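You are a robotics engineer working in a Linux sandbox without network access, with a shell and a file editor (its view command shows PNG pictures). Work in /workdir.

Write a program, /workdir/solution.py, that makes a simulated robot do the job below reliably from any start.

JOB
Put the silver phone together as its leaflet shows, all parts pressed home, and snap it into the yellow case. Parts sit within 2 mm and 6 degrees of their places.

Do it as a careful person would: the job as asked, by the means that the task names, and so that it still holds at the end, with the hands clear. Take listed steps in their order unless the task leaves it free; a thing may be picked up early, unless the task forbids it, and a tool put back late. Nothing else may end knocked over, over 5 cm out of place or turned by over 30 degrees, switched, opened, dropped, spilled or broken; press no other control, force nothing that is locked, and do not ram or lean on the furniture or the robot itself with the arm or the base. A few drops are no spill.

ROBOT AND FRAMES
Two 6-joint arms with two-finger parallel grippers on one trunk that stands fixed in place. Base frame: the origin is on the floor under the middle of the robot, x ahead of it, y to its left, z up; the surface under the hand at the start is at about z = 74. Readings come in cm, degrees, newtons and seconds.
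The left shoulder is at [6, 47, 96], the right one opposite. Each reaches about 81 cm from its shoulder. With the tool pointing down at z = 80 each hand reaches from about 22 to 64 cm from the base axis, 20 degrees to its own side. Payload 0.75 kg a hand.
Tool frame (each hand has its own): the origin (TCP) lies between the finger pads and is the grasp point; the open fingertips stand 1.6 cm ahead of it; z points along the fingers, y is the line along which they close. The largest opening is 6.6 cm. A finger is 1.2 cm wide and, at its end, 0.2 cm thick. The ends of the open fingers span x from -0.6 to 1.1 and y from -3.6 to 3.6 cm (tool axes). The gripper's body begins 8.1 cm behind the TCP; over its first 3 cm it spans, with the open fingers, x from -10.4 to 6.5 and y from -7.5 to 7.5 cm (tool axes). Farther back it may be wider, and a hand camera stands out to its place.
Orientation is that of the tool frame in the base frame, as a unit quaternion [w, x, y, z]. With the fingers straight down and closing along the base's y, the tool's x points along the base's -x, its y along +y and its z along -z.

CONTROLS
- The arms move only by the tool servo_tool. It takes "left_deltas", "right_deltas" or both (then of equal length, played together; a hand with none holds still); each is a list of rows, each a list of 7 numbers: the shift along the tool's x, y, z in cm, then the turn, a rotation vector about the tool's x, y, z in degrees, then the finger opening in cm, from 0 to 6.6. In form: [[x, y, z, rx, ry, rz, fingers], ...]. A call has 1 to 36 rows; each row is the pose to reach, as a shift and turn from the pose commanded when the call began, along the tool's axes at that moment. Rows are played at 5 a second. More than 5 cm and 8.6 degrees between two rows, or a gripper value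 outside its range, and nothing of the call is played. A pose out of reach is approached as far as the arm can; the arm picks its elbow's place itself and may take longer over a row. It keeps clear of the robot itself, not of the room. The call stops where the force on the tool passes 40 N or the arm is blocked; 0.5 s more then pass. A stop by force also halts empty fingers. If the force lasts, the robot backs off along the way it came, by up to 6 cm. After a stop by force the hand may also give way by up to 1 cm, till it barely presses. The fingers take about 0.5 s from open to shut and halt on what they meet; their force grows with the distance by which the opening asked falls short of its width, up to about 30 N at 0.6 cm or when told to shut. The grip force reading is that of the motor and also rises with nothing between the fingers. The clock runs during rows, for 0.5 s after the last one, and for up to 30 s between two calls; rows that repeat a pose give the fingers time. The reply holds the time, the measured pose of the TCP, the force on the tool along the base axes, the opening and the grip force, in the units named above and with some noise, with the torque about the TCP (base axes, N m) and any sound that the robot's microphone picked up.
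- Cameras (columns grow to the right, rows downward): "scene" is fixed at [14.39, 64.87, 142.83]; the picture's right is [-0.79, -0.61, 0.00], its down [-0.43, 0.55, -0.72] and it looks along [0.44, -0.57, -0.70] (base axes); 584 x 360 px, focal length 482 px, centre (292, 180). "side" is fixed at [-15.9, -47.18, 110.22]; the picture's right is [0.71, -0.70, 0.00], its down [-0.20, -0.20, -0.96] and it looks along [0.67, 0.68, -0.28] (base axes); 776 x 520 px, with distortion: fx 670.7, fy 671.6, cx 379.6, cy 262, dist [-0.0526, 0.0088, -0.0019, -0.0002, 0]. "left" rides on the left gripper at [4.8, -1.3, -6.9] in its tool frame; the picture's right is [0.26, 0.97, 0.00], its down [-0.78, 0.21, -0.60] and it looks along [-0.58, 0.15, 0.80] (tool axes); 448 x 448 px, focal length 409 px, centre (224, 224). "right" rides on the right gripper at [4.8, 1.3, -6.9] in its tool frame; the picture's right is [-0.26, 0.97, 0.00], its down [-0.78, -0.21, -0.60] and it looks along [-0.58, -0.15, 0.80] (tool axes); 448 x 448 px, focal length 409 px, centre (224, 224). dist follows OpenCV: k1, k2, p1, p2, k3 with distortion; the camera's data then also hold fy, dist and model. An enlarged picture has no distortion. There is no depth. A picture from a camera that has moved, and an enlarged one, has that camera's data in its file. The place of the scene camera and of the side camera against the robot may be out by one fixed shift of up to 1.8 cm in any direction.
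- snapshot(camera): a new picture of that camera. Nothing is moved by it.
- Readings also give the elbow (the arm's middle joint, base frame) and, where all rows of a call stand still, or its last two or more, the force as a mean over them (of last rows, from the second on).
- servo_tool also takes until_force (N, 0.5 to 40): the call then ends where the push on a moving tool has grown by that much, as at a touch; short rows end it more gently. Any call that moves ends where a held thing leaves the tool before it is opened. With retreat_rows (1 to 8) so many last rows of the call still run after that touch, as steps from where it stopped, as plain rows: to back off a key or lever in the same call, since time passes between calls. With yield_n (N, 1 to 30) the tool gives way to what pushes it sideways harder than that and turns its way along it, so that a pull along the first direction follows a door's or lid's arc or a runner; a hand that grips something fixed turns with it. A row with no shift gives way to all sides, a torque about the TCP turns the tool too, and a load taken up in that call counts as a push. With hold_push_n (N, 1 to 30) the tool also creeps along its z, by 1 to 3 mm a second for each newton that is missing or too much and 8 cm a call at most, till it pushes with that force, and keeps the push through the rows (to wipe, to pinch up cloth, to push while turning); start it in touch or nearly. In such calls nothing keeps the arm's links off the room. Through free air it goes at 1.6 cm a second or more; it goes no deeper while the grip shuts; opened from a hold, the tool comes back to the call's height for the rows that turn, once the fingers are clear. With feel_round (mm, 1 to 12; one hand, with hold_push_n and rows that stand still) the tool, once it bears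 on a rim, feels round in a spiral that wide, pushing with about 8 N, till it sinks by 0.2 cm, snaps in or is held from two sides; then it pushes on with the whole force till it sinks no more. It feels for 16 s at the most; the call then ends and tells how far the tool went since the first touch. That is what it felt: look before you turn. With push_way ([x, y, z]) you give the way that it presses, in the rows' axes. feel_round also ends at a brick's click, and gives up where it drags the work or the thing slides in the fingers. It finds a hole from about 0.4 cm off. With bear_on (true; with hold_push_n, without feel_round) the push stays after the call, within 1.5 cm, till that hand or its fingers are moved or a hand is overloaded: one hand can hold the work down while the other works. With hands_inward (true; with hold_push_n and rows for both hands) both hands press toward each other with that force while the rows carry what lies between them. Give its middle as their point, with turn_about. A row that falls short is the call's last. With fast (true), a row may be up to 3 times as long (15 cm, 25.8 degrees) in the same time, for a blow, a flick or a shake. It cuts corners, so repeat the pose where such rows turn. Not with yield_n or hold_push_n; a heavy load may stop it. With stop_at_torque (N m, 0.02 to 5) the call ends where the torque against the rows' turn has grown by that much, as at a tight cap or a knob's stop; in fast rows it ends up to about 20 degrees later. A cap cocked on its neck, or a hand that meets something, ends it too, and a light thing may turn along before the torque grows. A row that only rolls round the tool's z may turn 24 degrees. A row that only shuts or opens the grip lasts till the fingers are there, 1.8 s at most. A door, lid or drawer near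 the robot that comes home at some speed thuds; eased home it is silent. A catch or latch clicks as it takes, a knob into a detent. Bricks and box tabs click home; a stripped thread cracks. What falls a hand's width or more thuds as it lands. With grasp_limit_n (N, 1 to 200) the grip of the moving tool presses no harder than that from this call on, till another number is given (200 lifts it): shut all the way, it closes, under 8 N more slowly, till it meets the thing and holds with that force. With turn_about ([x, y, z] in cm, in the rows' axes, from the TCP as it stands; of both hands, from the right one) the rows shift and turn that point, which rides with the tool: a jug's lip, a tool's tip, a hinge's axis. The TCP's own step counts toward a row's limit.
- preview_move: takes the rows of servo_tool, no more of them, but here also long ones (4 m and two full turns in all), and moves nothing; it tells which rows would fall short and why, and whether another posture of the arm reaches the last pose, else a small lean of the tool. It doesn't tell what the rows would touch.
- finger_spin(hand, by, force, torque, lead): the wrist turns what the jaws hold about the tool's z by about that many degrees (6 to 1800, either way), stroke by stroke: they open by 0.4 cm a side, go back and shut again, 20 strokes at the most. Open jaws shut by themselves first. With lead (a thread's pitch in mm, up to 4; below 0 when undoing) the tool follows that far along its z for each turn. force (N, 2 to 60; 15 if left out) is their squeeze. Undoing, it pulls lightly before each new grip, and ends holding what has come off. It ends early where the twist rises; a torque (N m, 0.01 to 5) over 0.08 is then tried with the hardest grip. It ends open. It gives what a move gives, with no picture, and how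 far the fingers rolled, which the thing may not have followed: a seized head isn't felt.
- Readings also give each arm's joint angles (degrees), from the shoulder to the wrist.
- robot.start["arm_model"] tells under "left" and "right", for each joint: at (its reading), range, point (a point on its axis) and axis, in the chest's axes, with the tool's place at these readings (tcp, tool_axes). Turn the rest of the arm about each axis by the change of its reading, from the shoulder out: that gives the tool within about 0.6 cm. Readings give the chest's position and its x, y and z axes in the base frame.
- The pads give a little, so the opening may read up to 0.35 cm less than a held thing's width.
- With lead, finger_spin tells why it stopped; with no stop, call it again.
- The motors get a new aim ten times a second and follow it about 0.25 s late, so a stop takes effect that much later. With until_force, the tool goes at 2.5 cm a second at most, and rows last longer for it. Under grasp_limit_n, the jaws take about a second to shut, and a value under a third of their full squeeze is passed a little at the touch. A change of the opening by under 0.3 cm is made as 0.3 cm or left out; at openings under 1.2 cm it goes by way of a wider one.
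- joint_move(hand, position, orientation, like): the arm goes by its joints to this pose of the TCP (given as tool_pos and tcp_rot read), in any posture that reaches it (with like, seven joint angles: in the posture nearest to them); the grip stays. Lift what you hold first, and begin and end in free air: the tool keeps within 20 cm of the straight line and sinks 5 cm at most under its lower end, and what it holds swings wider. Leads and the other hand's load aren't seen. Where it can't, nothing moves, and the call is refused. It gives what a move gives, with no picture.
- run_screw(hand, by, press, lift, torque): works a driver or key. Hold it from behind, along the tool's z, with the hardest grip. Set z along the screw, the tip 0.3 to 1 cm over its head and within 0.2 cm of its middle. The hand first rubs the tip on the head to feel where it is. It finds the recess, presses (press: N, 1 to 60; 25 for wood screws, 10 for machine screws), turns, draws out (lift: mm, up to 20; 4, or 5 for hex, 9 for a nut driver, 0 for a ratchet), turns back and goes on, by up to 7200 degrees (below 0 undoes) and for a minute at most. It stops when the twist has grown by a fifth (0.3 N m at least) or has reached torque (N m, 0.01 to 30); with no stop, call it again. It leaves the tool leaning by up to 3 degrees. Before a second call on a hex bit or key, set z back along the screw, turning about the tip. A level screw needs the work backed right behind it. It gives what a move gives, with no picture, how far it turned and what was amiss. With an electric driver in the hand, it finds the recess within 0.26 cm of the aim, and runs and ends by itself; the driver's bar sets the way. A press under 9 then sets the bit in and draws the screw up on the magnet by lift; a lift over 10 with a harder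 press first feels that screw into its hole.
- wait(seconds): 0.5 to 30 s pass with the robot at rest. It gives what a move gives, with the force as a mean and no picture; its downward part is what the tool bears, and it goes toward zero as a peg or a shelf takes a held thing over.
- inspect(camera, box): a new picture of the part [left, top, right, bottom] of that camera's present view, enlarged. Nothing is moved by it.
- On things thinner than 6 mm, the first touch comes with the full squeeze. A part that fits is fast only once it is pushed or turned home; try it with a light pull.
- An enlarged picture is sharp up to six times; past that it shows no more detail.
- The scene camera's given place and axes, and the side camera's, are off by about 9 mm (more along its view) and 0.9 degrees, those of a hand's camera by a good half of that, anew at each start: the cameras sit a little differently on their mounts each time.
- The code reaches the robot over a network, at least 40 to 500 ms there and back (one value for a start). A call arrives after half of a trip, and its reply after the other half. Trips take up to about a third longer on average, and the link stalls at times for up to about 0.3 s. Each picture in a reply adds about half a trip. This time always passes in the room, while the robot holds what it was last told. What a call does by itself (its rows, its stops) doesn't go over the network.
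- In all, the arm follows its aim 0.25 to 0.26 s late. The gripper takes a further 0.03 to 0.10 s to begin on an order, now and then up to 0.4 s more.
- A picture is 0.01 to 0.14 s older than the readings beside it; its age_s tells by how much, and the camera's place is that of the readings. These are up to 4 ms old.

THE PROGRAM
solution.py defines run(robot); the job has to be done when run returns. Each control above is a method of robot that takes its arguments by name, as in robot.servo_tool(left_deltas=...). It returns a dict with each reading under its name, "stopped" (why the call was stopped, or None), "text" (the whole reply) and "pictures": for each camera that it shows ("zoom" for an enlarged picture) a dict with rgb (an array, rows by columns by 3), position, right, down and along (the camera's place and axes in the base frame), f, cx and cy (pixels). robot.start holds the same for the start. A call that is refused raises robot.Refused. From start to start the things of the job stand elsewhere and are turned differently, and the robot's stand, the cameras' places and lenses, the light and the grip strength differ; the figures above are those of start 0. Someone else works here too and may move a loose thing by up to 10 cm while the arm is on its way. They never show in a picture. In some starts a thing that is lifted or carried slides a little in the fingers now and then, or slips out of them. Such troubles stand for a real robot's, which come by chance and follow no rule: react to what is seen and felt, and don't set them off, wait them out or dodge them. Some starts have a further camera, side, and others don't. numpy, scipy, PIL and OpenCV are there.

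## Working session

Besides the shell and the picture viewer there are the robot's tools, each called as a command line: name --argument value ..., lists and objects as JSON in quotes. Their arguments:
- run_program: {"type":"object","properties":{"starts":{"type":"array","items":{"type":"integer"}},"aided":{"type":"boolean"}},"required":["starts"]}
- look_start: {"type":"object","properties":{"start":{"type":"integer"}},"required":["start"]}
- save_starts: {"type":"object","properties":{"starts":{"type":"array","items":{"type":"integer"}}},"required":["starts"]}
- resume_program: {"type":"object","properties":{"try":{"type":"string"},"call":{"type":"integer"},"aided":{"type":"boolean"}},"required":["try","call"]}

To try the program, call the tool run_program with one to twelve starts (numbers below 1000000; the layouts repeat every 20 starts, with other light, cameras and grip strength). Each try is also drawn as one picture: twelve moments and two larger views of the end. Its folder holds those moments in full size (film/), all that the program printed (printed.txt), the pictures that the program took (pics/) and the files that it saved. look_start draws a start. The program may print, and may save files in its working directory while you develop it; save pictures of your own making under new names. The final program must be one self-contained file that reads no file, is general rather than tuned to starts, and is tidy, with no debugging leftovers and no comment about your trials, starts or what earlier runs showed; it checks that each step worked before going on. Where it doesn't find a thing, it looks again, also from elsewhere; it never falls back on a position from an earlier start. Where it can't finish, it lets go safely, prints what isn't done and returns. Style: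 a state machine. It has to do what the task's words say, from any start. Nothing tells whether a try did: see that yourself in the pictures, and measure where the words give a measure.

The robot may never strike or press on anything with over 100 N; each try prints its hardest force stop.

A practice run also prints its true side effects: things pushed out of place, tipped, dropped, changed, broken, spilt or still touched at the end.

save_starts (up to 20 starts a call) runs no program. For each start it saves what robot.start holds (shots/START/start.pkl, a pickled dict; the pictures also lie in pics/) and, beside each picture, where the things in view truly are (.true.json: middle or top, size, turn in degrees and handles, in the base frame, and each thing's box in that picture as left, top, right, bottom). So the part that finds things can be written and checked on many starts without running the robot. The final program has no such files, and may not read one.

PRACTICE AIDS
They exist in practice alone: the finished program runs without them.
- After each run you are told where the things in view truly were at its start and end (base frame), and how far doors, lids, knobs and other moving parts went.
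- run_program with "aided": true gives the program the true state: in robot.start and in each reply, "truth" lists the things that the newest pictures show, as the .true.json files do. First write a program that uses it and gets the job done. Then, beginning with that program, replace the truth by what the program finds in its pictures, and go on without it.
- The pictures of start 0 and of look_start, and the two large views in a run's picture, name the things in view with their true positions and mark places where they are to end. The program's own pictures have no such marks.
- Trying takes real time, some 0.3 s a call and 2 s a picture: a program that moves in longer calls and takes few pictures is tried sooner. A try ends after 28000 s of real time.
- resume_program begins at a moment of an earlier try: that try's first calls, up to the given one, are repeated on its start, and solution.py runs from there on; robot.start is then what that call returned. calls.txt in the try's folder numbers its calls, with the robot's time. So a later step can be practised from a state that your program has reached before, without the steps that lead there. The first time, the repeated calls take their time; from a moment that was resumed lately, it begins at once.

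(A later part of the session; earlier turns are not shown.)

```bash
cd /workdir && cat src/a_geom.py src/d_things.py src/i_plan.py
```

```text
import copy
import itertools
import math
from dataclasses import dataclass, replace

import cv2
import numpy as np
from scipy.optimize import least_squares
from scipy.spatial.transform import Rotation


# ---------------------------------------------------------------- rigid motions (cm, degrees)

def pose(position=(0, 0, 0), turn=None):
    T = np.eye(4)
    T[:3, 3] = position
    if turn is not None:
        T[:3, :3] = turn
    return T


def inv(T):
    return pose(-T[:3, :3].T @ T[:3, 3], T[:3, :3].T)


def rot(vector):
    return cv2.Rodrigues(np.radians(np.asarray(vector, float)))[0]


def rotvec(R):
    return Rotation.from_matrix(R[:3, :3]).as_rotvec(degrees=True)


def flat(x, y, z, yaw):
    return pose((x, y, z), rot([0, 0, yaw]))


def yaw_of(T):
    return math.degrees(math.atan2(T[1, 0] - T[0, 1], T[0, 0] + T[1, 1]))


def tilt_of(T):
    return math.degrees(math.acos(np.clip(T[2, 2], -1, 1)))


def wrap(angle):
    return (angle + 180) % 360 - 180


def carry(T, points):
    return np.asarray(points, float) @ T[:3, :3].T + T[:3, 3]


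def nudge(T, step):
    """T shifted and turned along its own axes."""
    return T @ pose(step[:3], rot(step[3:]))


def between(A, B):
    """The shift and turn, along A's axes, that lead from A to B."""
    D = inv(A) @ B
    return np.r_[D[:3, 3], rotvec(D)]


def raised(T, height):
    return pose((0, 0, height)) @ T


def norm(v):
    return float(np.linalg.norm(v))


# ---------------------------------------------------------------- the things of the job
# Each thing's origin is the middle of its underside. Once put together, all have their axes alike.

TABLE = 74.0
BOARD_TOP, RISER_TOP = 0.47, 1.3            # parts lie ready on foam risers, which stand on two boards
FLOOR, RIB, RIM = 0.107, 0.337, 0.626       # heights within the frame
CASE_FLOOR, CASE_WALL = 0.15, 0.86
DOWN = pose(turn=np.diag([-1.0, 1, -1]))    # a hand that points down
OPEN = 6.6
LEANS = (0, 12, -12, 24, -24, 35, -35)

POCKETS = {
    "camera": (-5.151, 1.252, 1.768, 2.271), "earpiece": (-5.150, -1.248, 1.467, 2.170),
    "logic": (-2.901, 0, 2.267, 5.069), "battery": (1.293, 0, 5.762, 5.068), "speaker": (5.191, 1.530, 1.667, 1.708),
    "charger": (5.189, -0.231, 1.664, 1.526), "motor": (5.190, -1.761, 1.664, 1.224),
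}


@dataclass
class Grasp:
    hand: np.ndarray        # in the thing's axes
    width: float
    opening: float          # of the jaws on their way down
    lean: float
    bite: float             # how far the fingertips reach down the sides
    cost: float


def grasps(outline, turns, bite, shifts=(0,), wall=None, drawback=0):
    """Ways to take a block with this outline between the fingertips: across its whole width, or by one wall that thick."""
    middle, size = outline.corners.mean(0), np.ptp(outline.corners, axis=0)
    for turn, shift, lean in itertools.product(turns, shifts, LEANS):
        width = size[1 if turn % 180 == 0 else 0]
        for side in (0,) if wall is None else (-1, 1):
            place = (shift, side * (width - (wall or 0)) / 2, 0.3 * abs(math.sin(math.radians(lean))) - bite)
            hand = flat(*middle, outline.z, turn) @ pose(place, rot([0, lean, 0])) @ DOWN
            cost = drawback + 0.06 * abs(lean) + 0.25 * abs(shift)
            for room, extra in ((1.4, 0), (0.7, 0.4), (0.3, 1.5)):
                yield Grasp(hand, wall or width, min(OPEN, (wall or width) + room), lean, bite, cost + extra)


def block(corners, low, high):
    return [[*corners.min(0), low], [*corners.max(0), high]]


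def walls(sx, sy, thick, height):
    x, y = sx / 2, sy / 2
    return [[[-x, -y, 0], [x, thick - y, height]], [[-x, y - thick, 0], [x, y, height]],
            [[-x, -y, 0], [thick - x, y, height]], [[x - thick, -y, 0], [x, y, height]]]


def ribs(sx, sy):
    """The frame's inside, but for its pockets."""
    xs = sorted({-sx / 2, sx / 2, *[round(x + side * w / 2, 1) for x, _, w, _ in POCKETS.values() for side in (-1, 1)]})
        cuts = [y + side * h / 2 for x, y, w, h in POCKETS.values() if abs(a + b - 2 * x) < w for side in (-1, 1)]
        ys = sorted([-sy / 2, sy / 2, *cuts])
        yield from ([[a, c, 0], [b, d, RIB]] for c, d in zip(ys[::2], ys[1::2]))


class Thing:
    """How a thing looks (outlines, blocks), what room it takes (solids), how it is held and where it belongs."""

    def __init__(self, key, name, size, outlines, spacing, blocks=(), solids=None, turns=360):
        self.key, self.name, self.size, self.turns = key, name, np.array(size), turns
        self.outlines, self.blocks, self.spacing = outlines, list(blocks), spacing
        self.shape = Shape(outlines, spacing, blocks)
        self.solids = solids or [block(box(0, 0, *size[:2]), 0, size[2])]
        self.grasps, self.squeeze, self.snaps = [], 10, True
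        self.base, self.seat, self.drop = None, None, 0.0
        self.T, self.lost, self.level, self.half_seen = None, True, False, False

    def belongs(self, base, place, drop):
        """Its seat in another thing, and the least height over that seat from which it is let go."""
        self.base, self.seat, self.drop = base, pose(place), drop

    @property
    def wide(self):
        return self.size.max() > 10

    def corners(self, grow=0.0):
        x, y, h = self.size[0] / 2 + grow, self.size[1] / 2 + grow, self.size[2]
        return np.array([(a, b, c) for c in (0, h) for a, b in [(x, y), (-x, y), (-x, -y), (x, -y)]])

    def footprint(self, grow=0.0, T=None):
        return carry(self.T if T is None else T, self.corners(grow)[:4])[:, :2].astype(np.float32)

    def outlines_beside(self, part):
        """Those that still show with this part in its seat."""
        return [o for o in self.outlines if part.key not in (o.tag, "screen")]

    def take_in(self, part):
        """From now on the part is a piece of this thing."""
        x, y, z = part.seat[:3, 3]
        added = part.outlines if part.size.max() > 5.5 else part.outlines[1:]
        self.outlines = self.outlines_beside(part) + [
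            replace(o, corners=o.corners + (x, y), z=o.z + z, foot=o.foot and o.foot + z) for o in added]
        self.shape = Shape(self.outlines, self.spacing, self.blocks)
        self.solids = self.solids + list(np.array(part.solids) + (x, y, z))
        self.size[2] = max(self.size[2], z + part.size[2])
        self.grasps = [grasp for grasp in self.grasps if grasp.width > 1]       # now too heavy to be held by one wall


def make_board():
    return Thing("board", "parts board", (17, 17, BOARD_TOP), [Outline(box(0, 0, 17, 17, 0.4), BOARD_TOP, "light")], 0.4, turns=90)


def make_riser(size):
    """The foam under a part of this size."""
    sx, sy, height = size[0] - 0.5, size[1] - 0.5, RISER_TOP - BOARD_TOP
    return Thing("riser", "riser", (sx, sy, height), [Outline(box(0, 0, sx, sy), height, "red", 0)], 0.2, turns=180)


def make_case():
    outlines = [Outline(box(0, 0, 13.293, 6.375, 1.12), 0.823, "yellow", 0.243),
                Outline(box(-5.157, 1.247, 1.71, 1.71), 0.17, "blue", 0.128, True, "frame")]
    solids = walls(13.3, 6.38, 0.21, CASE_WALL) + [block(box(0, 0, 13.3, 6.38), 0, CASE_FLOOR)]
    case = Thing("case", "yellow case", (13.3, 6.38, CASE_WALL), outlines, 0.2, walls(13.1, 6.2, 0.12, 0.8), solids)
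    case.grasps = [*grasps(outlines[0], (0, 180), 0.42, (0, -2, 2, -4, 4), 0.2), *grasps(outlines[0], (90, 270), 0.42, wall=0.2)]
    case.squeeze = 20
    return case


def make_frame(case):
    outlines = [Outline(box(*place), RIB, "light", FLOOR, True, key) for key, place in POCKETS.items()]
    outlines += [Outline(box(-2.901, 0, 1.206, 3.008), FLOOR, "warm", tag="logic"),
                 Outline(disc(-5.150, 1.252, 0.606), FLOOR, "dark", tag="camera"),
                 Outline(box(0, 0, 12.46, 5.56, 0.75), RIM, "dark"),
                 Outline(box(0, 0, 12.78, 5.885, 0.9), RIM, "warm", weight=0.5)]
    rim = walls(12.78, 5.885, 0.16, RIM)
    solids = [*rim, *ribs(12.78, 5.885), block(outlines[-1].corners, 0, FLOOR)]
    frame = Thing("frame", "phone", (12.78, 5.885, RIM), outlines, 0.15, rim, solids)
    frame.grasps = [*grasps(outlines[-1], (0, 180), 0.43, (0, -1.2, 1.2, -2.4, 2.4)), *grasps(outlines[-1], (0, 180), 0.25, (0.6,), 0.16, 6)]
    frame.squeeze = 22
    frame.belongs(case, (0, 0, CASE_FLOOR), CASE_WALL - CASE_FLOOR + 0.13)
    return frame


def make_parts(frame):
    """The parts, in the leaflet's order."""
    def part(key, name, size, outlines, spacing=0.07, raised=(), turns=360, bite=0.29, shifts=(0, -0.3, 0.3)):
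        blocks = [block(outlines[k].corners, outlines[0].z, outlines[k].z) for k in raised]
        thing = Thing(key, name, size, outlines, spacing, blocks, turns=turns)
        thing.grasps = list(grasps(outlines[0], (0, 180) if size[0] > OPEN else (0, 90, 180, 270), bite, shifts))
        if key in POCKETS:
            thing.belongs(frame, (*POCKETS[key][:2], FLOOR), RIB - FLOOR + 0.05)
        return thing

    logic = part("logic", "logic board", (2.2, 5.0, 0.29), [
        Outline(box(0, 0, 2.202, 5.004, 0.1), 0.087, "green", 0.05), Outline(box(0, 1.555, 1.815, 1.512), 0.284, "light"),
        Outline(box(-0.403, -0.095, 0.903, 1.295), 0.29, "dark", 0.087, tag="shield", weight=0.3),
        Outline(box(0.601, -0.097, 0.418, 1.315), 0.287, "warm", tag="shield"),
        Outline(box(0.101, -1.951, 1.324, 0.817), 0.278, "red")], 0.1, (1, 2, 3, 4))
    shield = part("shield", "shield lid", (1.9, 1.67, 0.11), [
        Outline(box(0, 0, 1.893, 1.668, 0.15), 0.106, "any", 0.05), Outline(box(-0.468, 0, 0.296, 0.9), 0.21, "yellow", 0.106),
        Outline(box(0.348, 0, 0.875, 0.89), 0.375, "any")], raised=(1, 2))
    earpiece = part("earpiece", "earpiece", (1.4, 2.1, 0.37), [
        Outline(box(0, 0, 1.404, 2.105, 0.1), 0.341, "dark", 0.05, weight=0.3), Outline(box(0, 0, 0.614, 1.414), 0.376, "light"),
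        Outline(box(0, 0, 0.305, 1.106), 0.376, "dark")], turns=180)
    camera = part("camera", "camera module", (1.7, 2.2, 0.42), [
        Outline(box(0, 0, 1.694, 2.192, 0.1), 0.401, "any", 0.05), Outline(box(0.381, 0, 0.865, 0.905), 0.43, "warm"),
        Outline(box(0.6, 0, 0.302, 0.996), 0.431, "dark")])
    charger = part("charger", "charging board", (1.6, 1.46, 0.39), [
        Outline(box(0, 0, 1.605, 1.459, 0.1), 0.096, "blue", 0.05), Outline(box(-0.451, 0, 0.31, 0.92), 0.222, "yellow", 0.096),
        Outline(box(0.351, 0, 0.86, 0.893), 0.396, "warm")], raised=(1, 2))
    for board, handle in ((logic, logic.outlines[1]), (charger, charger.outlines[2])):
        board.solids = [block(o.corners, 0, o.z) for o in board.outlines]
        board.grasps += grasps(handle, (0, 90, 180, 270), handle.z - board.outlines[0].z - 0.02, drawback=3)
    motor = part("motor", "vibration motor", (1.6, 1.165, 0.37), [
        Outline(box(0, 0, 1.603, 1.166, 0.1), 0.355, "warm", 0.05), Outline(box(0, 0, 1.018, 0.617), 0.376, "blue")], turns=180)
    speaker = part("speaker", "loudspeaker", (1.6, 1.64, 0.4), [
        Outline(box(0, 0, 1.601, 1.643, 0.1), 0.378, "dark", 0.05, weight=0.3), Outline(disc(0, 0, 0.614), 0.411, "light"),
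        Outline(disc(0, 0, 0.319)[::2], 0.411, "dark")], turns=180)
    battery = part("battery", "battery", (5.69, 4.99, 0.41), [
        Outline(box(0, 0, 5.69, 4.99, 0.12), 0.413, "red", 0.056), Outline(box(2.353, 0, 0.812, 4.804), 0.413, "green"),
        Outline(box(2.405, -1.207, 0.379, 1.087), 0.413, "dark")], 0.15, bite=0.32, shifts=(0, -0.8, 0.8, -1.6, 1.6))
    screen = part("screen", "screen", (12.64, 5.744, 0.305), [
        Outline(box(0, 0, 12.64, 5.744, 0.8), 0.305, "any", 0.144),
        Outline(np.array([(-5.829, -1.158), (-5.829, -2.594), (-4.331, -2.594)]), 0.305, "yellow"),
        Outline(box(-6.003, 0, 0.213, 1.34, 0.08), 0.305, "light")], 0.15, shifts=(0, -1.2, 1.2, -2.4, 2.4))
    shield.belongs(frame, (-2.9, -0.1, 0.39), 0.1)
    screen.belongs(frame, (0, 0, 0.54), 0.3)
    battery.squeeze = screen.squeeze = 16
    earpiece.snaps = motor.snaps = speaker.snaps = False
    return [logic, shield, earpiece, camera, charger, motor, speaker, battery, screen]


# ---------------------------------------------------------------- which hand takes a thing, how, and where to

REACH = 58.0        # the wrist's greatest planned distance from the shoulder
STEADY = 54.0       # and the distance up to which the arm is steady enough for fine work
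SPARE = 12          # degrees that a plan leaves to the joints
BODY = np.array([(x, y, -9.7) for x in (-10.8, 6.6) for y in (-7.5, 7.5)])      # corners of the gripper's body
FINGER = np.array([(x, y, -h) for h in (0, 0.08, 0.16, 0.25, 0.4, 0.6, 0.85, 1.2, 1.7, 2.4)
                   for x in np.linspace(-TIP_HALF + FAR_EDGE[0] * h, TIP_HALF + OUTER_EDGE[0] * h, 9 if h == 0 else 5)
                   for y in (0, TIP_THICK + OUTER_EDGE[1] * h)])
LET_GO = 0.35       # by how much the jaws open to let a thing go


@dataclass
class Plan:
    thing: Thing
    arm: Arm
    grasp: Grasp
    cost: float
    site: np.ndarray = None     # where the thing is to be put down, unless that is its seat

    @property
    def goal(self):
        return self.thing.base.T @ self.thing.seat if self.site is None else self.site


class Planner:
    def __init__(self, bench):
        self.bench = bench
        self.shunned = []       # poses in which a hand has failed to take a thing

    def clearance(self, hand, width, opening, thing, margin, brush=0.0):
        """How high the fingers stay, as they close, over whatever lies within the margin of them, this thing apart.

        Their slanting backs may push things aside by 'brush' cm."""
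        tips = [FINGER[FINGER[:, 2] == 0] + (0, y, 0) for y in np.arange(width / 2, opening / 2, 0.25)]
        finger = np.vstack([*tips, FINGER + (0, opening / 2, 0)])
        margins = np.tile(np.interp(-finger[:, 2], (0, 0.25), (margin, margin - brush)), 2)[:, None, None]
        points = carry(hand, np.r_[finger, finger * (1, -1, 1)])
        least = points[:, 2].min() - TABLE
        for other in self.bench.lying(thing):
            if norm(other.T[:2, 3] - hand[:2, 3]) < norm(other.size) / 2 + opening / 2 + 3:
                inside, solids = carry(inv(other.T), points)[:, None], np.array(other.solids)
                over = (np.maximum(solids[:, 0] - inside, inside - solids[:, 1]) < margins)[..., :2].all(2)
                least = min(least, np.where(over, inside[..., 2] - solids[:, 1, 2], np.inf).min())
        return least

    def release_height(self, thing, hand, width, least):
        """The least height over this pose at which the fingers can open without touching anything."""
        return float(np.clip(0.03 - self.clearance(hand, width, width + LET_GO - 0.05, thing, 0.04), least, least + 1.5))

    def strain(self, arm, hand):
        """What speaks against this pose: a stretched arm, or a gripper that hangs low or sticks out of the job's area."""
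        body, area = carry(hand, BODY), self.bench.area
        if arm.stretch(hand) > REACH or body[:, 2].min() < TABLE + 4 or off_trunk(hand @ inv(TIP)) < 0:
            return math.inf
        beyond = max(0, *(body[:, :2].max(0) - area.max(0)), area[:, 1].min() - body[:, 1].min())
        return 0.1 * beyond + 0.05 * max(0, arm.stretch(hand) - STEADY + 2) ** 2

    @staticmethod
    def reaches(arm, hand):
        return all(arm.angles_for(raised(hand, z), SPARE) is not None for z in (0, 4))

    def transfer(self, thing, lean, site=None, reach=REACH):
        """The best way to take the thing to this site, or to its seat, leaning and reaching there no more than that."""
        best = Plan(thing, None, None, math.inf, site)
        goal = best.goal
        options = [(grasp.cost + self.strain(arm, thing.T @ grasp.hand) + self.strain(arm, goal @ grasp.hand), arm, grasp)
                   for arm in self.bench.arms for grasp in thing.grasps
                   if abs(grasp.lean) <= lean and arm.stretch(goal @ grasp.hand) <= reach]
        for cost, arm, grasp in sorted(options, key=lambda option: option[0]):
            if cost >= best.cost:
                break
            lift = max(0, 0.04 - self.clearance(thing.T @ grasp.hand, grasp.width, grasp.opening, thing, 0.06, 0.12))
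            if lift > grasp.bite - 0.03:
                continue
            grasp = replace(grasp, hand=raised(grasp.hand, lift), bite=grasp.bite - lift)
            take, put = thing.T @ grasp.hand, goal @ grasp.hand
            cost += np.interp(grasp.bite, (0.03, 0.12, 0.18, 0.23, 0.28, 0.4), (16, 8, 4, 1.5, 0.3, 0))
            cost += 3 * np.clip(-0.1 - self.clearance(take, grasp.width, grasp.opening, thing, 0.25), 0, 0.3)
            cost += 2 * sum(norm(between(take, old) * (1, 1, 3, 0.1, 0.1, 0.1)) < 0.7 for old in self.shunned)
            if cost < best.cost and self.reaches(arm, take) and self.reaches(arm, put):
                if site is None:
                    cost += 5 * (self.release_height(thing, put, grasp.width, thing.drop) - thing.drop)
                best = min(best, Plan(thing, arm, grasp, cost, site), key=lambda plan: plan.cost)
        return best if best.arm else None

    def sites(self, thing, arms):
        """Free places within these arms' reach where the thing could be put down, each with a cost for being cramped."""
        taken = cells_in(*[other.footprint() for other in self.bench.lying(thing)])
        room = CELL * cv2.distanceTransform(np.pad(self.bench.usable & ~taken, 1).astype(np.uint8), cv2.DIST_L2, 5)[1:-1, 1:-1]
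        spots = GRID[::3, ::3][room[::3, ::3] > thing.size[:2].min() / 2]
        spots = spots[[self.span(arms, pose((*spot, TABLE))) < REACH + 4 for spot in spots]]
        points = np.stack(np.meshgrid(*[np.linspace(-s / 2, s / 2, int(s) + 2) for s in thing.size[:2]]), -1).reshape(-1, 2)
        for yaw in yaw_of(thing.T) + np.arange(0, 360, 20):
            cells = np.round((spots[:, None] + points @ rot([0, 0, yaw])[:2, :2].T - GRID[0, 0]) / CELL).astype(int)
            gaps = room[tuple(cells.clip(0, np.array(room.shape) - 1).transpose(2, 0, 1))].min(1)
            for spot, gap in zip(spots[gaps > 0.9], gaps[gaps > 0.9]):
                yield 0.6 * max(0, 2 - gap), flat(*spot, TABLE, yaw)

    def shift(self, thing, drawback, sequel=lambda site: 0):
        """A plan that takes the thing to the free place with the least drawback, and with the cheapest sequel."""
        ranked = [(cost + drawback(site) + 0.02 * norm(site[:2, 3] - thing.T[:2, 3]) + 0.004 * abs(yaw_of(site @ inv(thing.T))), site)
                  for cost, site in self.sites(thing, self.takers(thing, 35))]
        ranked.sort(key=lambda entry: entry[0])
        plans = []
        for cost, site in ranked[:12] + ranked[12:200:8] + ranked[200:1000:40] + ranked[1000::200]:
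            plan = self.transfer(thing, 35, site)
            cost += plan.cost + sequel(site) if plan else math.inf
            if cost < math.inf:
                plans.append((cost, plan))
                if len(plans) == 8:
                    break
        return min(plans, key=lambda entry: entry[0])[1] if plans else None

    def takers(self, thing, lean):
        """The arms that can reach the thing."""
        return [arm for arm in self.bench.arms
                if any(abs(grasp.lean) <= lean and self.strain(arm, thing.T @ grasp.hand) < math.inf for grasp in thing.grasps)]

    @staticmethod
    def span(arms, T):
        """How far the nearest of these arms has to stretch to work upright at this place."""
        return min((norm(T[:3, 3] + (0, 0, 21.6) - arm.shoulder) for arm in arms), default=math.inf)

    def awkward(self, arms, T):
        """How ill this place suits these arms: it may be far from them, or too near the trunk."""
        return float(np.interp(self.span(arms, T), (48, 52, STEADY, REACH, 66), (0, 0.3, 1, 2.5, 5)) + max(0, 28.5 - T[0, 3]))

    def set_aside(self, thing):
        frame = self.bench.frame.T
        arms = [arm for arm in self.bench.arms if self.span([arm], frame) < REACH] or self.bench.arms
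        return self.shift(thing, lambda site: self.awkward(arms, site) - 0.1 * min(15, norm(site[:2, 3] - frame[:2, 3])))

    def bring_seat(self, steps, urgent):
        """A plan that brings the seats of these steps to the arms that can take their things, the first above all if that is urgent."""
        thing = steps[0]
        needs = [(self.takers(part, 35 if part is thing else 24) or self.bench.arms, part.seat, 3 if urgent and part is thing else 0.5)
                 for part in steps if part.base is thing.base and not part.lost]

        def drawback(site):
            return sum(weight * self.awkward(arms, site @ seat) for arms, seat, weight in needs)

        def sequel(site):
            plan = self.transfer(thing, 35, site @ thing.seat)
            return plan.cost if plan else math.inf

        plan = self.shift(thing.base, drawback, sequel)
        return plan if plan and drawback(plan.site) < drawback(thing.base.T) - 1.2 else None

    def bring_thing(self, thing):
        """A plan that takes the thing to where an arm that works at its seat can reach it."""
        seat = thing.base.T @ thing.seat
        nearest = min(self.bench.arms, key=lambda arm: self.span([arm], seat))
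        return self.shift(thing, lambda site: self.awkward([nearest], site))

    def poke(self, T, arm):
        """The hand, and its pose, that best presses at this place."""
        options = []
        for other, turn, lean in itertools.product(self.bench.arms, (0, 90, 180, 270), LEANS):
            tilt = pose((0, 0, TIP_HALF * abs(math.sin(math.radians(lean)))), rot([0, lean, 0]))
            hand = flat(*T[:3, 3], yaw_of(T) + turn) @ tilt @ DOWN
            effort = 0.004 * norm(between(other.hand, hand)[3:]) + 0.5 * (other is not arm)
            options.append((self.strain(other, hand) + 0.1 * abs(lean) + effort, other, hand))
        for cost, other, hand in sorted(options, key=lambda option: option[0]):
            if cost < math.inf and self.reaches(other, hand):
                return other, hand
        raise Trouble("no hand can press there")

    def other_side(self, arm, hand):
        """This pose, turned about the fingers as far as the arm allows."""
        turned = [hand @ flat(0, 0, 0, side * turn) for turn in (150, 120, 90, 60, 30) for side in (1, -1)]
        return next((view for view in turned if self.strain(arm, view) < 0.8 and self.reaches(arm, view)), hand)
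```

```bash
cd /workdir && cat src/h_bench.py src/g_find.py
```

```text
# ---------------------------------------------------------------- the bench: what lies where

CELL = 0.5      # the pitch of a grid over the table
GRID = np.mgrid[12:76:CELL, -52:52:CELL].transpose(1, 2, 0)


def cells_in(*outlines):
    chart = np.zeros(GRID.shape[:2], np.uint8)
    for outline in outlines:
        cv2.fillConvexPoly(chart, np.round((outline - GRID[0, 0])[:, ::-1] / CELL * 16).astype(np.int32), 1, shift=4)
    return chart > 0


class Lost(Trouble):
    def __init__(self, thing):
        super().__init__("the " + thing.name + " isn't where it was")
        thing.lost = True


class Bench:
    """Keeps track of the things, and takes the hands over them."""

    def __init__(self, robot):
        self.arms = [Arm(robot, side) for side in ("left", "right")]
        self.case = make_case()
        self.frame = make_frame(self.case)
        self.parts = make_parts(self.frame)
        self.battery = self.parts[-2]
        self.loose = [self.case, self.frame, *self.parts]       # things that aren't yet fast in another
        self.boards, self.pad, self.risers = [make_board(), make_board()], make_riser(self.battery.size), []
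        self.map = Map(self.arms, [*self.boards, self.pad, *self.loose])
        self.area = None        # the outline of the table's part that the job takes up
        self.usable = None      # the cells within that outline, and those round it that are bare table

    def lying(self, *apart):
        """The things whose places on the table are known."""
        carried = [arm.load for arm in self.arms]
        return [thing for thing in [*self.boards, self.pad, *self.risers, *self.loose]
                if not thing.lost and thing not in apart and thing not in carried]

    def lying_on(self, thing, *apart):
        """The loose things that lie on this one."""
        upper = []
        for other in self.lying(thing, *apart):
            area, common = cv2.intersectConvexConvex(thing.footprint(), other.footprint())
            if other in self.loose and area > 0.02:
                spot = common.reshape(-1, 2).mean(0)
                a, b = [T[2, 3] - T[:2, 2] @ (spot - T[:2, 3]) / T[2, 2] for T in (thing.T, other.T)]
                upper += [other] * bool(b - a > math.copysign(0.22, other.size.max() - thing.size.max()))
        return upper

    # Moves over the things.

    def ceiling(self):
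        tops = [carry(thing.T, thing.corners())[:, 2].max() for thing in self.lying()]
        return max([TABLE + 2.0, *tops]) + 1.6

    def rise(self, arm):
        hang = 0 if arm.load is None else arm.hand[2, 3] - carry(arm.hand @ arm.held, arm.load.corners())[:, 2].min()
        short = self.ceiling() + max(hang, 0) - arm.hand[2, 3]
        if short > 0.6:
            arm.glide(raised(arm.hand, short), stride=2)
        if not arm.aim_known:
            arm.reset_aim()

    def park(self, arm):
        if not arm.parked:
            self.rise(arm)
            arm.glide(arm.berth)
            arm.parked = True

    def travel(self, arm, hand, grip=None):
        """Takes a hand over everything to this pose, with the other hand out of its way."""
        for other in self.arms:
            if other is not arm:
                self.park(other)
        arm.parked = False
        if not arm.aim_known or norm(arm.hand[:2, 3] - hand[:2, 3]) > 1 or norm(between(arm.hand, hand)[3:]) > 10:
            self.rise(arm)
        arm.glide(hand, grip, 4 if arm.load is None else 3)

    def above(self, hand, height=3):
        return raised(hand, max(height, self.ceiling() + 0.3 - hand[2, 3]))

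    def hover(self, arm, hand, height=3, grip=None):
        self.travel(arm, self.above(hand, height), grip)

    def peer(self, point, distance, swing=0.0, arm=None):
        """A picture of this spot, taken with the hand that is best placed for it."""
        for arm in [arm] if arm else sorted(self.arms, key=lambda a: norm(a.shoulder - point) + 30 * (a.load is not None)):
            hand = arm.viewpoint(point, distance, swing * np.sign(arm.shoulder[1]))
            if hand is not None:
                self.travel(arm, hand, OPEN if arm.load is None else None)
                return arm.look()
        return None

    def vantage(self, arm, hand, thing):
        """A pose beside this one from which the hand's camera sees much of the thing, past the fingers and their load."""
        picture = self.shaded(arm.adopt(copy.deepcopy(arm.lens)))
        facing = thing.shape.out[:, :2] ** 2

        def worth(view):
            shown = picture.shows(picture.project(carry(inv(view @ arm.mount) @ thing.T, thing.shape.top)))
            return min(0.4, *(shown @ facing / facing.sum(0))) - 0.012 * norm(view[:3, 3] - hand[:3, 3])

        views = [pose(hand[:3, :3] @ (x, y, 0) * (1, 1, 0)) @ hand for x in (-3, 0, 2, 4, 7) for y in (-6, -3, 0, 3, 6)]
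        return next((view for view in sorted(views, key=worth, reverse=True) if arm.angles_for(view, 8) is not None), hand)

    # Sightings.

    def shaded(self, picture, things=()):
        """The picture without these things, and without what the hand holds."""
        picture, arm = copy.copy(picture), picture.arm
        picture.clear = picture.clear.copy()
        for thing in things:
            picture.cover(carry(inv(camera_of(picture)) @ thing.T, thing.corners(0.08)), 2)
        if arm.load is not None:
            picture.cover(carry(inv(arm.mount) @ arm.held, arm.load.corners(0.03)), 2)
        return picture

    def ground(self, T):
        """The height of the table, board or riser on which a thing with about this pose may lie flat."""
        spot = tuple(map(float, T[:2, 3]))
        if all(cv2.pointPolygonTest(board.footprint(), spot, False) < 0 for board in self.boards):
            return TABLE
        return TABLE + min((BOARD_TOP, RISER_TOP), key=lambda z: abs(TABLE + z - T[2, 3]))

    def note(self, picture, thing, found):
        """Takes a sighting into the map, and gives the pose that it shows."""
        T = camera_of(picture) @ found.T
        level, size = self.ground(T), thing.size.max()
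        borne = any(cv2.intersectConvexConvex(thing.footprint(0, T), other.footprint())[0] > 0.02
                    for other in self.lying(thing) if other in self.loose and other.size.max() > size)
        lies_flat = not borne and abs(T[2, 3] - level) < 0.22 + 0.6 / size and tilt_of(T) < 1.2 + 6 / size
        moved = thing.lost or not (lies_flat and thing.level) or abs(thing.T[2, 3] - level) > 0.2 or np.any(
            np.abs(between(thing.T, T)[[0, 1, 5]]) > 3 * self.map.spread(picture.arm, picture.q, thing)[[0, 1, 5]] + (0, 0, 1))
        if not moved:
            self.map.loosen(thing, (0.1, 0.1, 0, 0, 0, 0.5))
        elif lies_flat:
            self.map.place(thing, flat(T[0, 3], T[1, 3], level, yaw_of(T)), FLAT)
        else:
            self.map.place(thing, T, ADRIFT)
        self.map.learn(picture.arm, picture.q, thing, found)
        thing.lost, thing.level = False, lies_flat
        return camera_of(picture) @ found.T

    def match(self, picture, thing, half, height, under=None):
        """The fit of a thing that should be within 'half' cm of where it was, and within 'height' cm as high.

        A part that has been laid in its seat there is named as 'under'."""
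        picture = self.shaded(picture, self.lying_on(thing, under))
        shape = thing.shape if under is None else Shape(thing.outlines_beside(under), thing.spacing, thing.blocks)
        tilt = 0.4 if thing.level else 4
        lifts, spread = (-height, 0, height) if height > 0.15 else (0,), (0.3, 0.3, 0.6 * height, tilt, tilt, 3)
        unmoved = refine(picture, shape, inv(camera_of(picture)) @ thing.T, spread, 0.2)
        fits = hunt(picture, thing, thing.T, half, 3 + 2 * half, lifts, spread, 2, shape=shape)
        found = max([unmoved, *fits], key=lambda f: f.merit + 0.02 * (f is unmoved))
        if found.score < 0.6 or found.seen < 0.06:
            raise Lost(thing)
        return found

    def measure(self, arm, thing, half, picture=None, under=None, height=0.25):
        """The pose of a thing under the hand."""
        picture = picture or arm.look(carry(thing.T, thing.corners(half)))
        return self.note(picture, thing, self.match(picture, thing, half, height, under))

    def measure_in_seat(self, arm, thing):
        """The pose of a thing's seat, and a fit of the thing that is given in the seat's axes."""
        base, lie = thing.base, inv(thing.base.T) @ thing.T
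        picture = arm.look(carry(thing.T, thing.corners(2)))
        T = self.measure(arm, base, 1, picture, thing) if base.outlines_beside(thing) else base.T
        thing.T = T @ lie
        found = self.match(picture, thing, 1, 0.12)
        return T @ thing.seat, replace(found, T=inv(T @ thing.seat) @ self.note(picture, thing, found))

    def follow(self, arm, thing, T, picture=None):
        """Mends a pose that this hand has only just measured, by whatever a new picture shows of the thing."""
        picture = self.shaded(picture or arm.look(carry(T, thing.corners(0.5))), self.lying_on(thing))
        tilt = 0.3 if thing.level else 2
        found = refine(picture, thing.shape, inv(camera_of(picture)) @ T, (0.08, 0.08, 0.05, tilt, tilt, 0.5), 0.15)
        if found.seen < 0.04:
            return T
        return camera_of(picture) @ found.T if found.score > 0.65 else self.measure(arm, thing, 0.8, picture)

    def pick_out(self, picture, thing, plane, half):
        """Looks for the thing in a picture that was just taken, and makes sure of it in enlarged ones."""
        sightings, picture = [], self.shaded(picture)
        for rough in hunt(picture, thing, plane, half, 180, (0,), ADRIFT * (1, 1, 0.6, 1, 1, 1), 4):
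            T = camera_of(picture) @ rough.T
            taken = any(norm(T[:2, 3] - other.T[:2, 3]) < 0.8 and abs(other.size.max() - thing.size.max()) < 2
                        for other in self.lying(thing) if other in self.loose)
            if rough.merit < 0.25 or taken or not TABLE - 1.5 < T[2, 3] < TABLE + 3:
                continue
            zoom = self.shaded(picture.arm.look(carry(T, thing.corners(0.7))))
            fits = [refine(zoom, thing.shape, inv(camera_of(zoom)) @ T, ADRIFT, 0.3)]
            fits += hunt(zoom, thing, flat(*T[:3, 3], yaw_of(T)), 0.8, 180 if thing.size.max() < 3 else 6, (-0.5, 0.5), ADRIFT, 2)
            found = right_way_round(zoom, thing, max(fits, key=lambda f: f.merit), ADRIFT)
            T = camera_of(zoom) @ found.T
            if TABLE - 0.7 < T[2, 3] < TABLE + 2.5 and tilt_of(T) < 35:
                sightings.append((found.merit, zoom, found))
                if found.merit > 0.82:
                    break
        merit, zoom, found = max(sightings, key=lambda s: s[0], default=(0, None, None))
        if merit < 0.62:
            return False
        self.note(zoom, thing, found)
        thing.half_seen = False
        return True

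    def seek(self, thing):
        """Looks for a thing round where it was last seen, and then all over the bench."""
        distance, pitch = (26, 13) if thing.size.max() < 5.5 else (33, 16)
        low, high = self.area.min(0) - 3, self.area.max(0) + 3
        last = (low + high) / 2 if thing.T is None else thing.T[:2, 3]
        lines = [np.linspace(a + pitch / 2, b - pitch / 2, math.ceil((b - a) / pitch)) for a, b in zip(low, high)]
        spots = sorted(itertools.product(*lines), key=lambda spot: norm(spot - last))
        for swing, spot in [(0, last), (-50, last), *[(swing, spot) for swing in (0, -50) for spot in spots]]:
            picture = self.peer(np.array([*spot, TABLE + 0.6]), distance, swing)
            if picture and self.pick_out(picture, thing, pose((*spot, TABLE + 0.6)), distance / 2):
                return
        raise Trouble("the " + thing.name + " is nowhere to be seen")

    # The first look round.

    def survey(self):
        for arm in self.arms:
            self.park(arm)
        pictures = [self.peer(np.array([x, math.copysign(y, arm.shoulder[1]), TABLE]), 40, arm=arm)
                    for arm in self.arms for x, y in ((33, 6), (50, 6), (50, 28), (33, 28))]
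        pictures = [picture for picture in pictures if picture]
        self.find_boards(pictures)
        for thing in (self.frame, self.case, self.battery):
            self.find_roughly(pictures, thing)
        small = [part for part in self.parts if part is not self.battery]
        for swing, board in itertools.product((-55, 35), sorted(self.boards, key=lambda b: b.T[1, 3])):
            picture = self.peer(board.T[:3, 3], 29, swing)
            found = refine(picture, board.shape, inv(camera_of(picture)) @ board.T, ADRIFT, 0.8)
            if found.score > 0.8:
                self.map.learn(picture.arm, picture.q, board, found)
            self.find_on_board(picture, board, small)
        for thing in (self.battery, self.case, self.frame):
            self.area = cv2.convexHull(np.vstack([other.footprint() for other in self.lying()])).reshape(-1, 2)
            self.seek(thing)
        for thing in (self.battery, self.case, self.frame):
            thing.half_seen = bool(self.lying_on(thing))
        self.chart_table(pictures)

    def chart_table(self, pictures):
        """Marks as usable what has the tint of the table between the things."""
        self.area = cv2.convexHull(np.vstack([thing.footprint() for thing in self.lying()])).reshape(-1, 2)
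        between_things = (cells_in(self.area) & ~cells_in(*[thing.footprint(1.5) for thing in self.lying()])).ravel()
        spots = np.c_[GRID.reshape(-1, 2), np.full(GRID.size // 2, TABLE)]
        views, votes = np.zeros(len(spots)), np.zeros(len(spots))
        for picture in pictures:
            pixels = picture.project(carry(inv(camera_of(picture)), spots))
            shown = picture.shows(pixels)
            if np.sum(shown & between_things) > 40:
                colour = picture.blurred(1)[tuple(pixels[shown].astype(int).T[::-1])] + 3
                tint = colour / colour.sum(1, keepdims=True)
                views[shown] += 1
                votes[shown] += np.linalg.norm(tint - np.median(tint[between_things[shown]], axis=0), axis=1) < 0.04
        self.usable = cells_in(self.area) | (votes > 0.6 * views).reshape(GRID.shape[:2])

    def find_boards(self, pictures):
        """Finds the two boards. They lie flat, so each sight of them tells how the arm errs."""
        sightings = [(found, picture) for picture in pictures
                     for found in hunt(picture, self.boards[0], pose(middle_of(picture)), 20, 45, (-2, 0, 2), (2, 2, 2.5, 5, 5, 5), 3, 2.2)
                     if found.score > 0.84 and found.seen > 0.45]
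        used = set()
        for found, picture in sorted(sightings, key=lambda s: -s[0].merit):
            T = camera_of(picture) @ found.T
            board = next((b for b in self.boards if b.lost or norm(b.T[:2, 3] - T[:2, 3]) < 8), None)
            if board is None or (board, picture) in used:
                continue
            used.add((board, picture))
            if board.lost:
                self.map.place(board, flat(T[0, 3], T[1, 3], TABLE, yaw_of(T)), (4, 4, 0.02, 0.05, 0.05, 10))
                board.lost = False
            turn = flat(0, 0, 0, 90 * round((yaw_of(board.T) - yaw_of(T)) / 90))
            self.map.learn(picture.arm, picture.q, board, refine(picture, board.shape, found.T @ turn, (1, 1, 1, 3, 3, 3), 0.15))
        if any(board.lost for board in self.boards):
            raise Trouble("the parts boards weren't found")

    def find_roughly(self, pictures, thing):
        """Notes where the thing seems to be, for a closer look."""
        middle, best = np.mean([board.T[:2, 3] for board in self.boards], axis=0), 0.4
        for picture in sorted(pictures, key=lambda p: norm(middle_of(p)[:2] - middle)):
            for found in hunt(picture, thing, pose(middle_of(picture)), 22, 180, (0.2,), ADRIFT, 2):
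                T = camera_of(picture) @ found.T
                if found.merit > best and np.all(np.abs(T[:2, 3] - middle) < (25, 36)):
                    best, thing.T = found.merit, T
            if best > 0.88:
                break

    def find_on_board(self, picture, board, parts):
        """Picks out those of the parts that lie on this board, and the risers there."""
        for part in sorted(parts, key=lambda p: -p.size.max()):
            if part.lost and self.pick_out(picture, part, raised(board.T, RISER_TOP), 8.5) and part.T[2, 3] > TABLE + 1:
                riser = make_riser(part.size)
                riser.T, riser.lost = flat(*part.T[:2, 3], TABLE + BOARD_TOP, yaw_of(part.T)), False
                self.risers.append(riser)
        if self.pad.lost:
            fits = hunt(picture, self.pad, raised(board.T, BOARD_TOP), 6.5, 90, (0,), FLAT, 1)
            if fits and fits[0].merit > 0.55:
                self.note(picture, self.pad, fits[0])


# ---------------------------------------------------------------- finding things in a hand's pictures

ADRIFT = np.array([1.5, 1.5, 0.8, 8, 8, 6])     # how little is known of a thing that may lie on others
FLAT = np.array([1.5, 1.5, 0.03, 0.1, 0.1, 6])  # and of one that lies flat on something known


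def camera_of(picture):
    return picture.arm.hand_at(picture.q) @ picture.arm.mount


def middle_of(picture):
    """The spot of the table in the middle of the picture."""
    C = camera_of(picture)
    return C[:3, 3] + C[:3, 2] * (TABLE - C[2, 3]) / C[2, 2]


def refine(picture, shape, guess, spread, reach):
    """Fits the shape from this guess, whose edges may be 'reach' cm out."""
    finest = max(0.02, 1.5 * guess[2, 3] / picture.f)
    steps = max(3, math.ceil(math.log(max(reach, finest) / finest) / math.log(1.7)) + 1)
    return fit([picture], shape, guess, spread, np.geomspace(max(reach, finest), finest, steps))


def hunt(picture, thing, plane, half, swing, lifts, spread, count=3, coarse=1.0, shape=None):
    """Fits of the thing, the best first, within 'half' cm and 'swing' degrees of a pose on or near a plane (base frame)."""
    shape, plane = shape or thing.shape, inv(camera_of(picture)) @ plane
    cell = coarse * max(0.04 + 0.012 * thing.size.max() * min(1, half / 3), 1.6 * norm(plane[:3, 3]) / picture.f)
    step = math.degrees(3.5 * cell / norm(thing.size[:2]))
    swing = min(swing, thing.turns / 2)
    yaws = np.linspace(-swing, swing, 2 * math.ceil(swing / step) + 1)
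    seeds = [seed for lift in lifts for seed in search(picture, shape, plane @ pose((0, 0, lift)), half, yaws, cell, count)]
    seeds.sort(key=lambda seed: -seed[0])
    fits = [refine(picture, shape, T, spread, 2.5 * cell) for _, T in seeds[:count + len(lifts) // 2] if T[2, 3] > 3]
    return sorted(fits, key=lambda found: -found.merit)


def right_way_round(picture, thing, found, spread):
    """The best of the ways in which the thing's outline could lie there."""
    square = thing.size[0] < 1.4 * thing.size[1] and thing.size[1] < 1.4 * thing.size[0]
    turns = [turn for turn in range(0, thing.turns, 90 if square else 180) if turn]
    twins = [refine(picture, thing.shape, found.T @ flat(0, 0, 0, turn), spread, 0.12) for turn in turns]
    as_before = lambda twin: thing.T is not None and not thing.half_seen and abs(yaw_of(inv(thing.T) @ camera_of(picture) @ twin.T)) < 45
    return max([found] + twins, key=lambda twin: twin.merit + 0.04 * as_before(twin))
```

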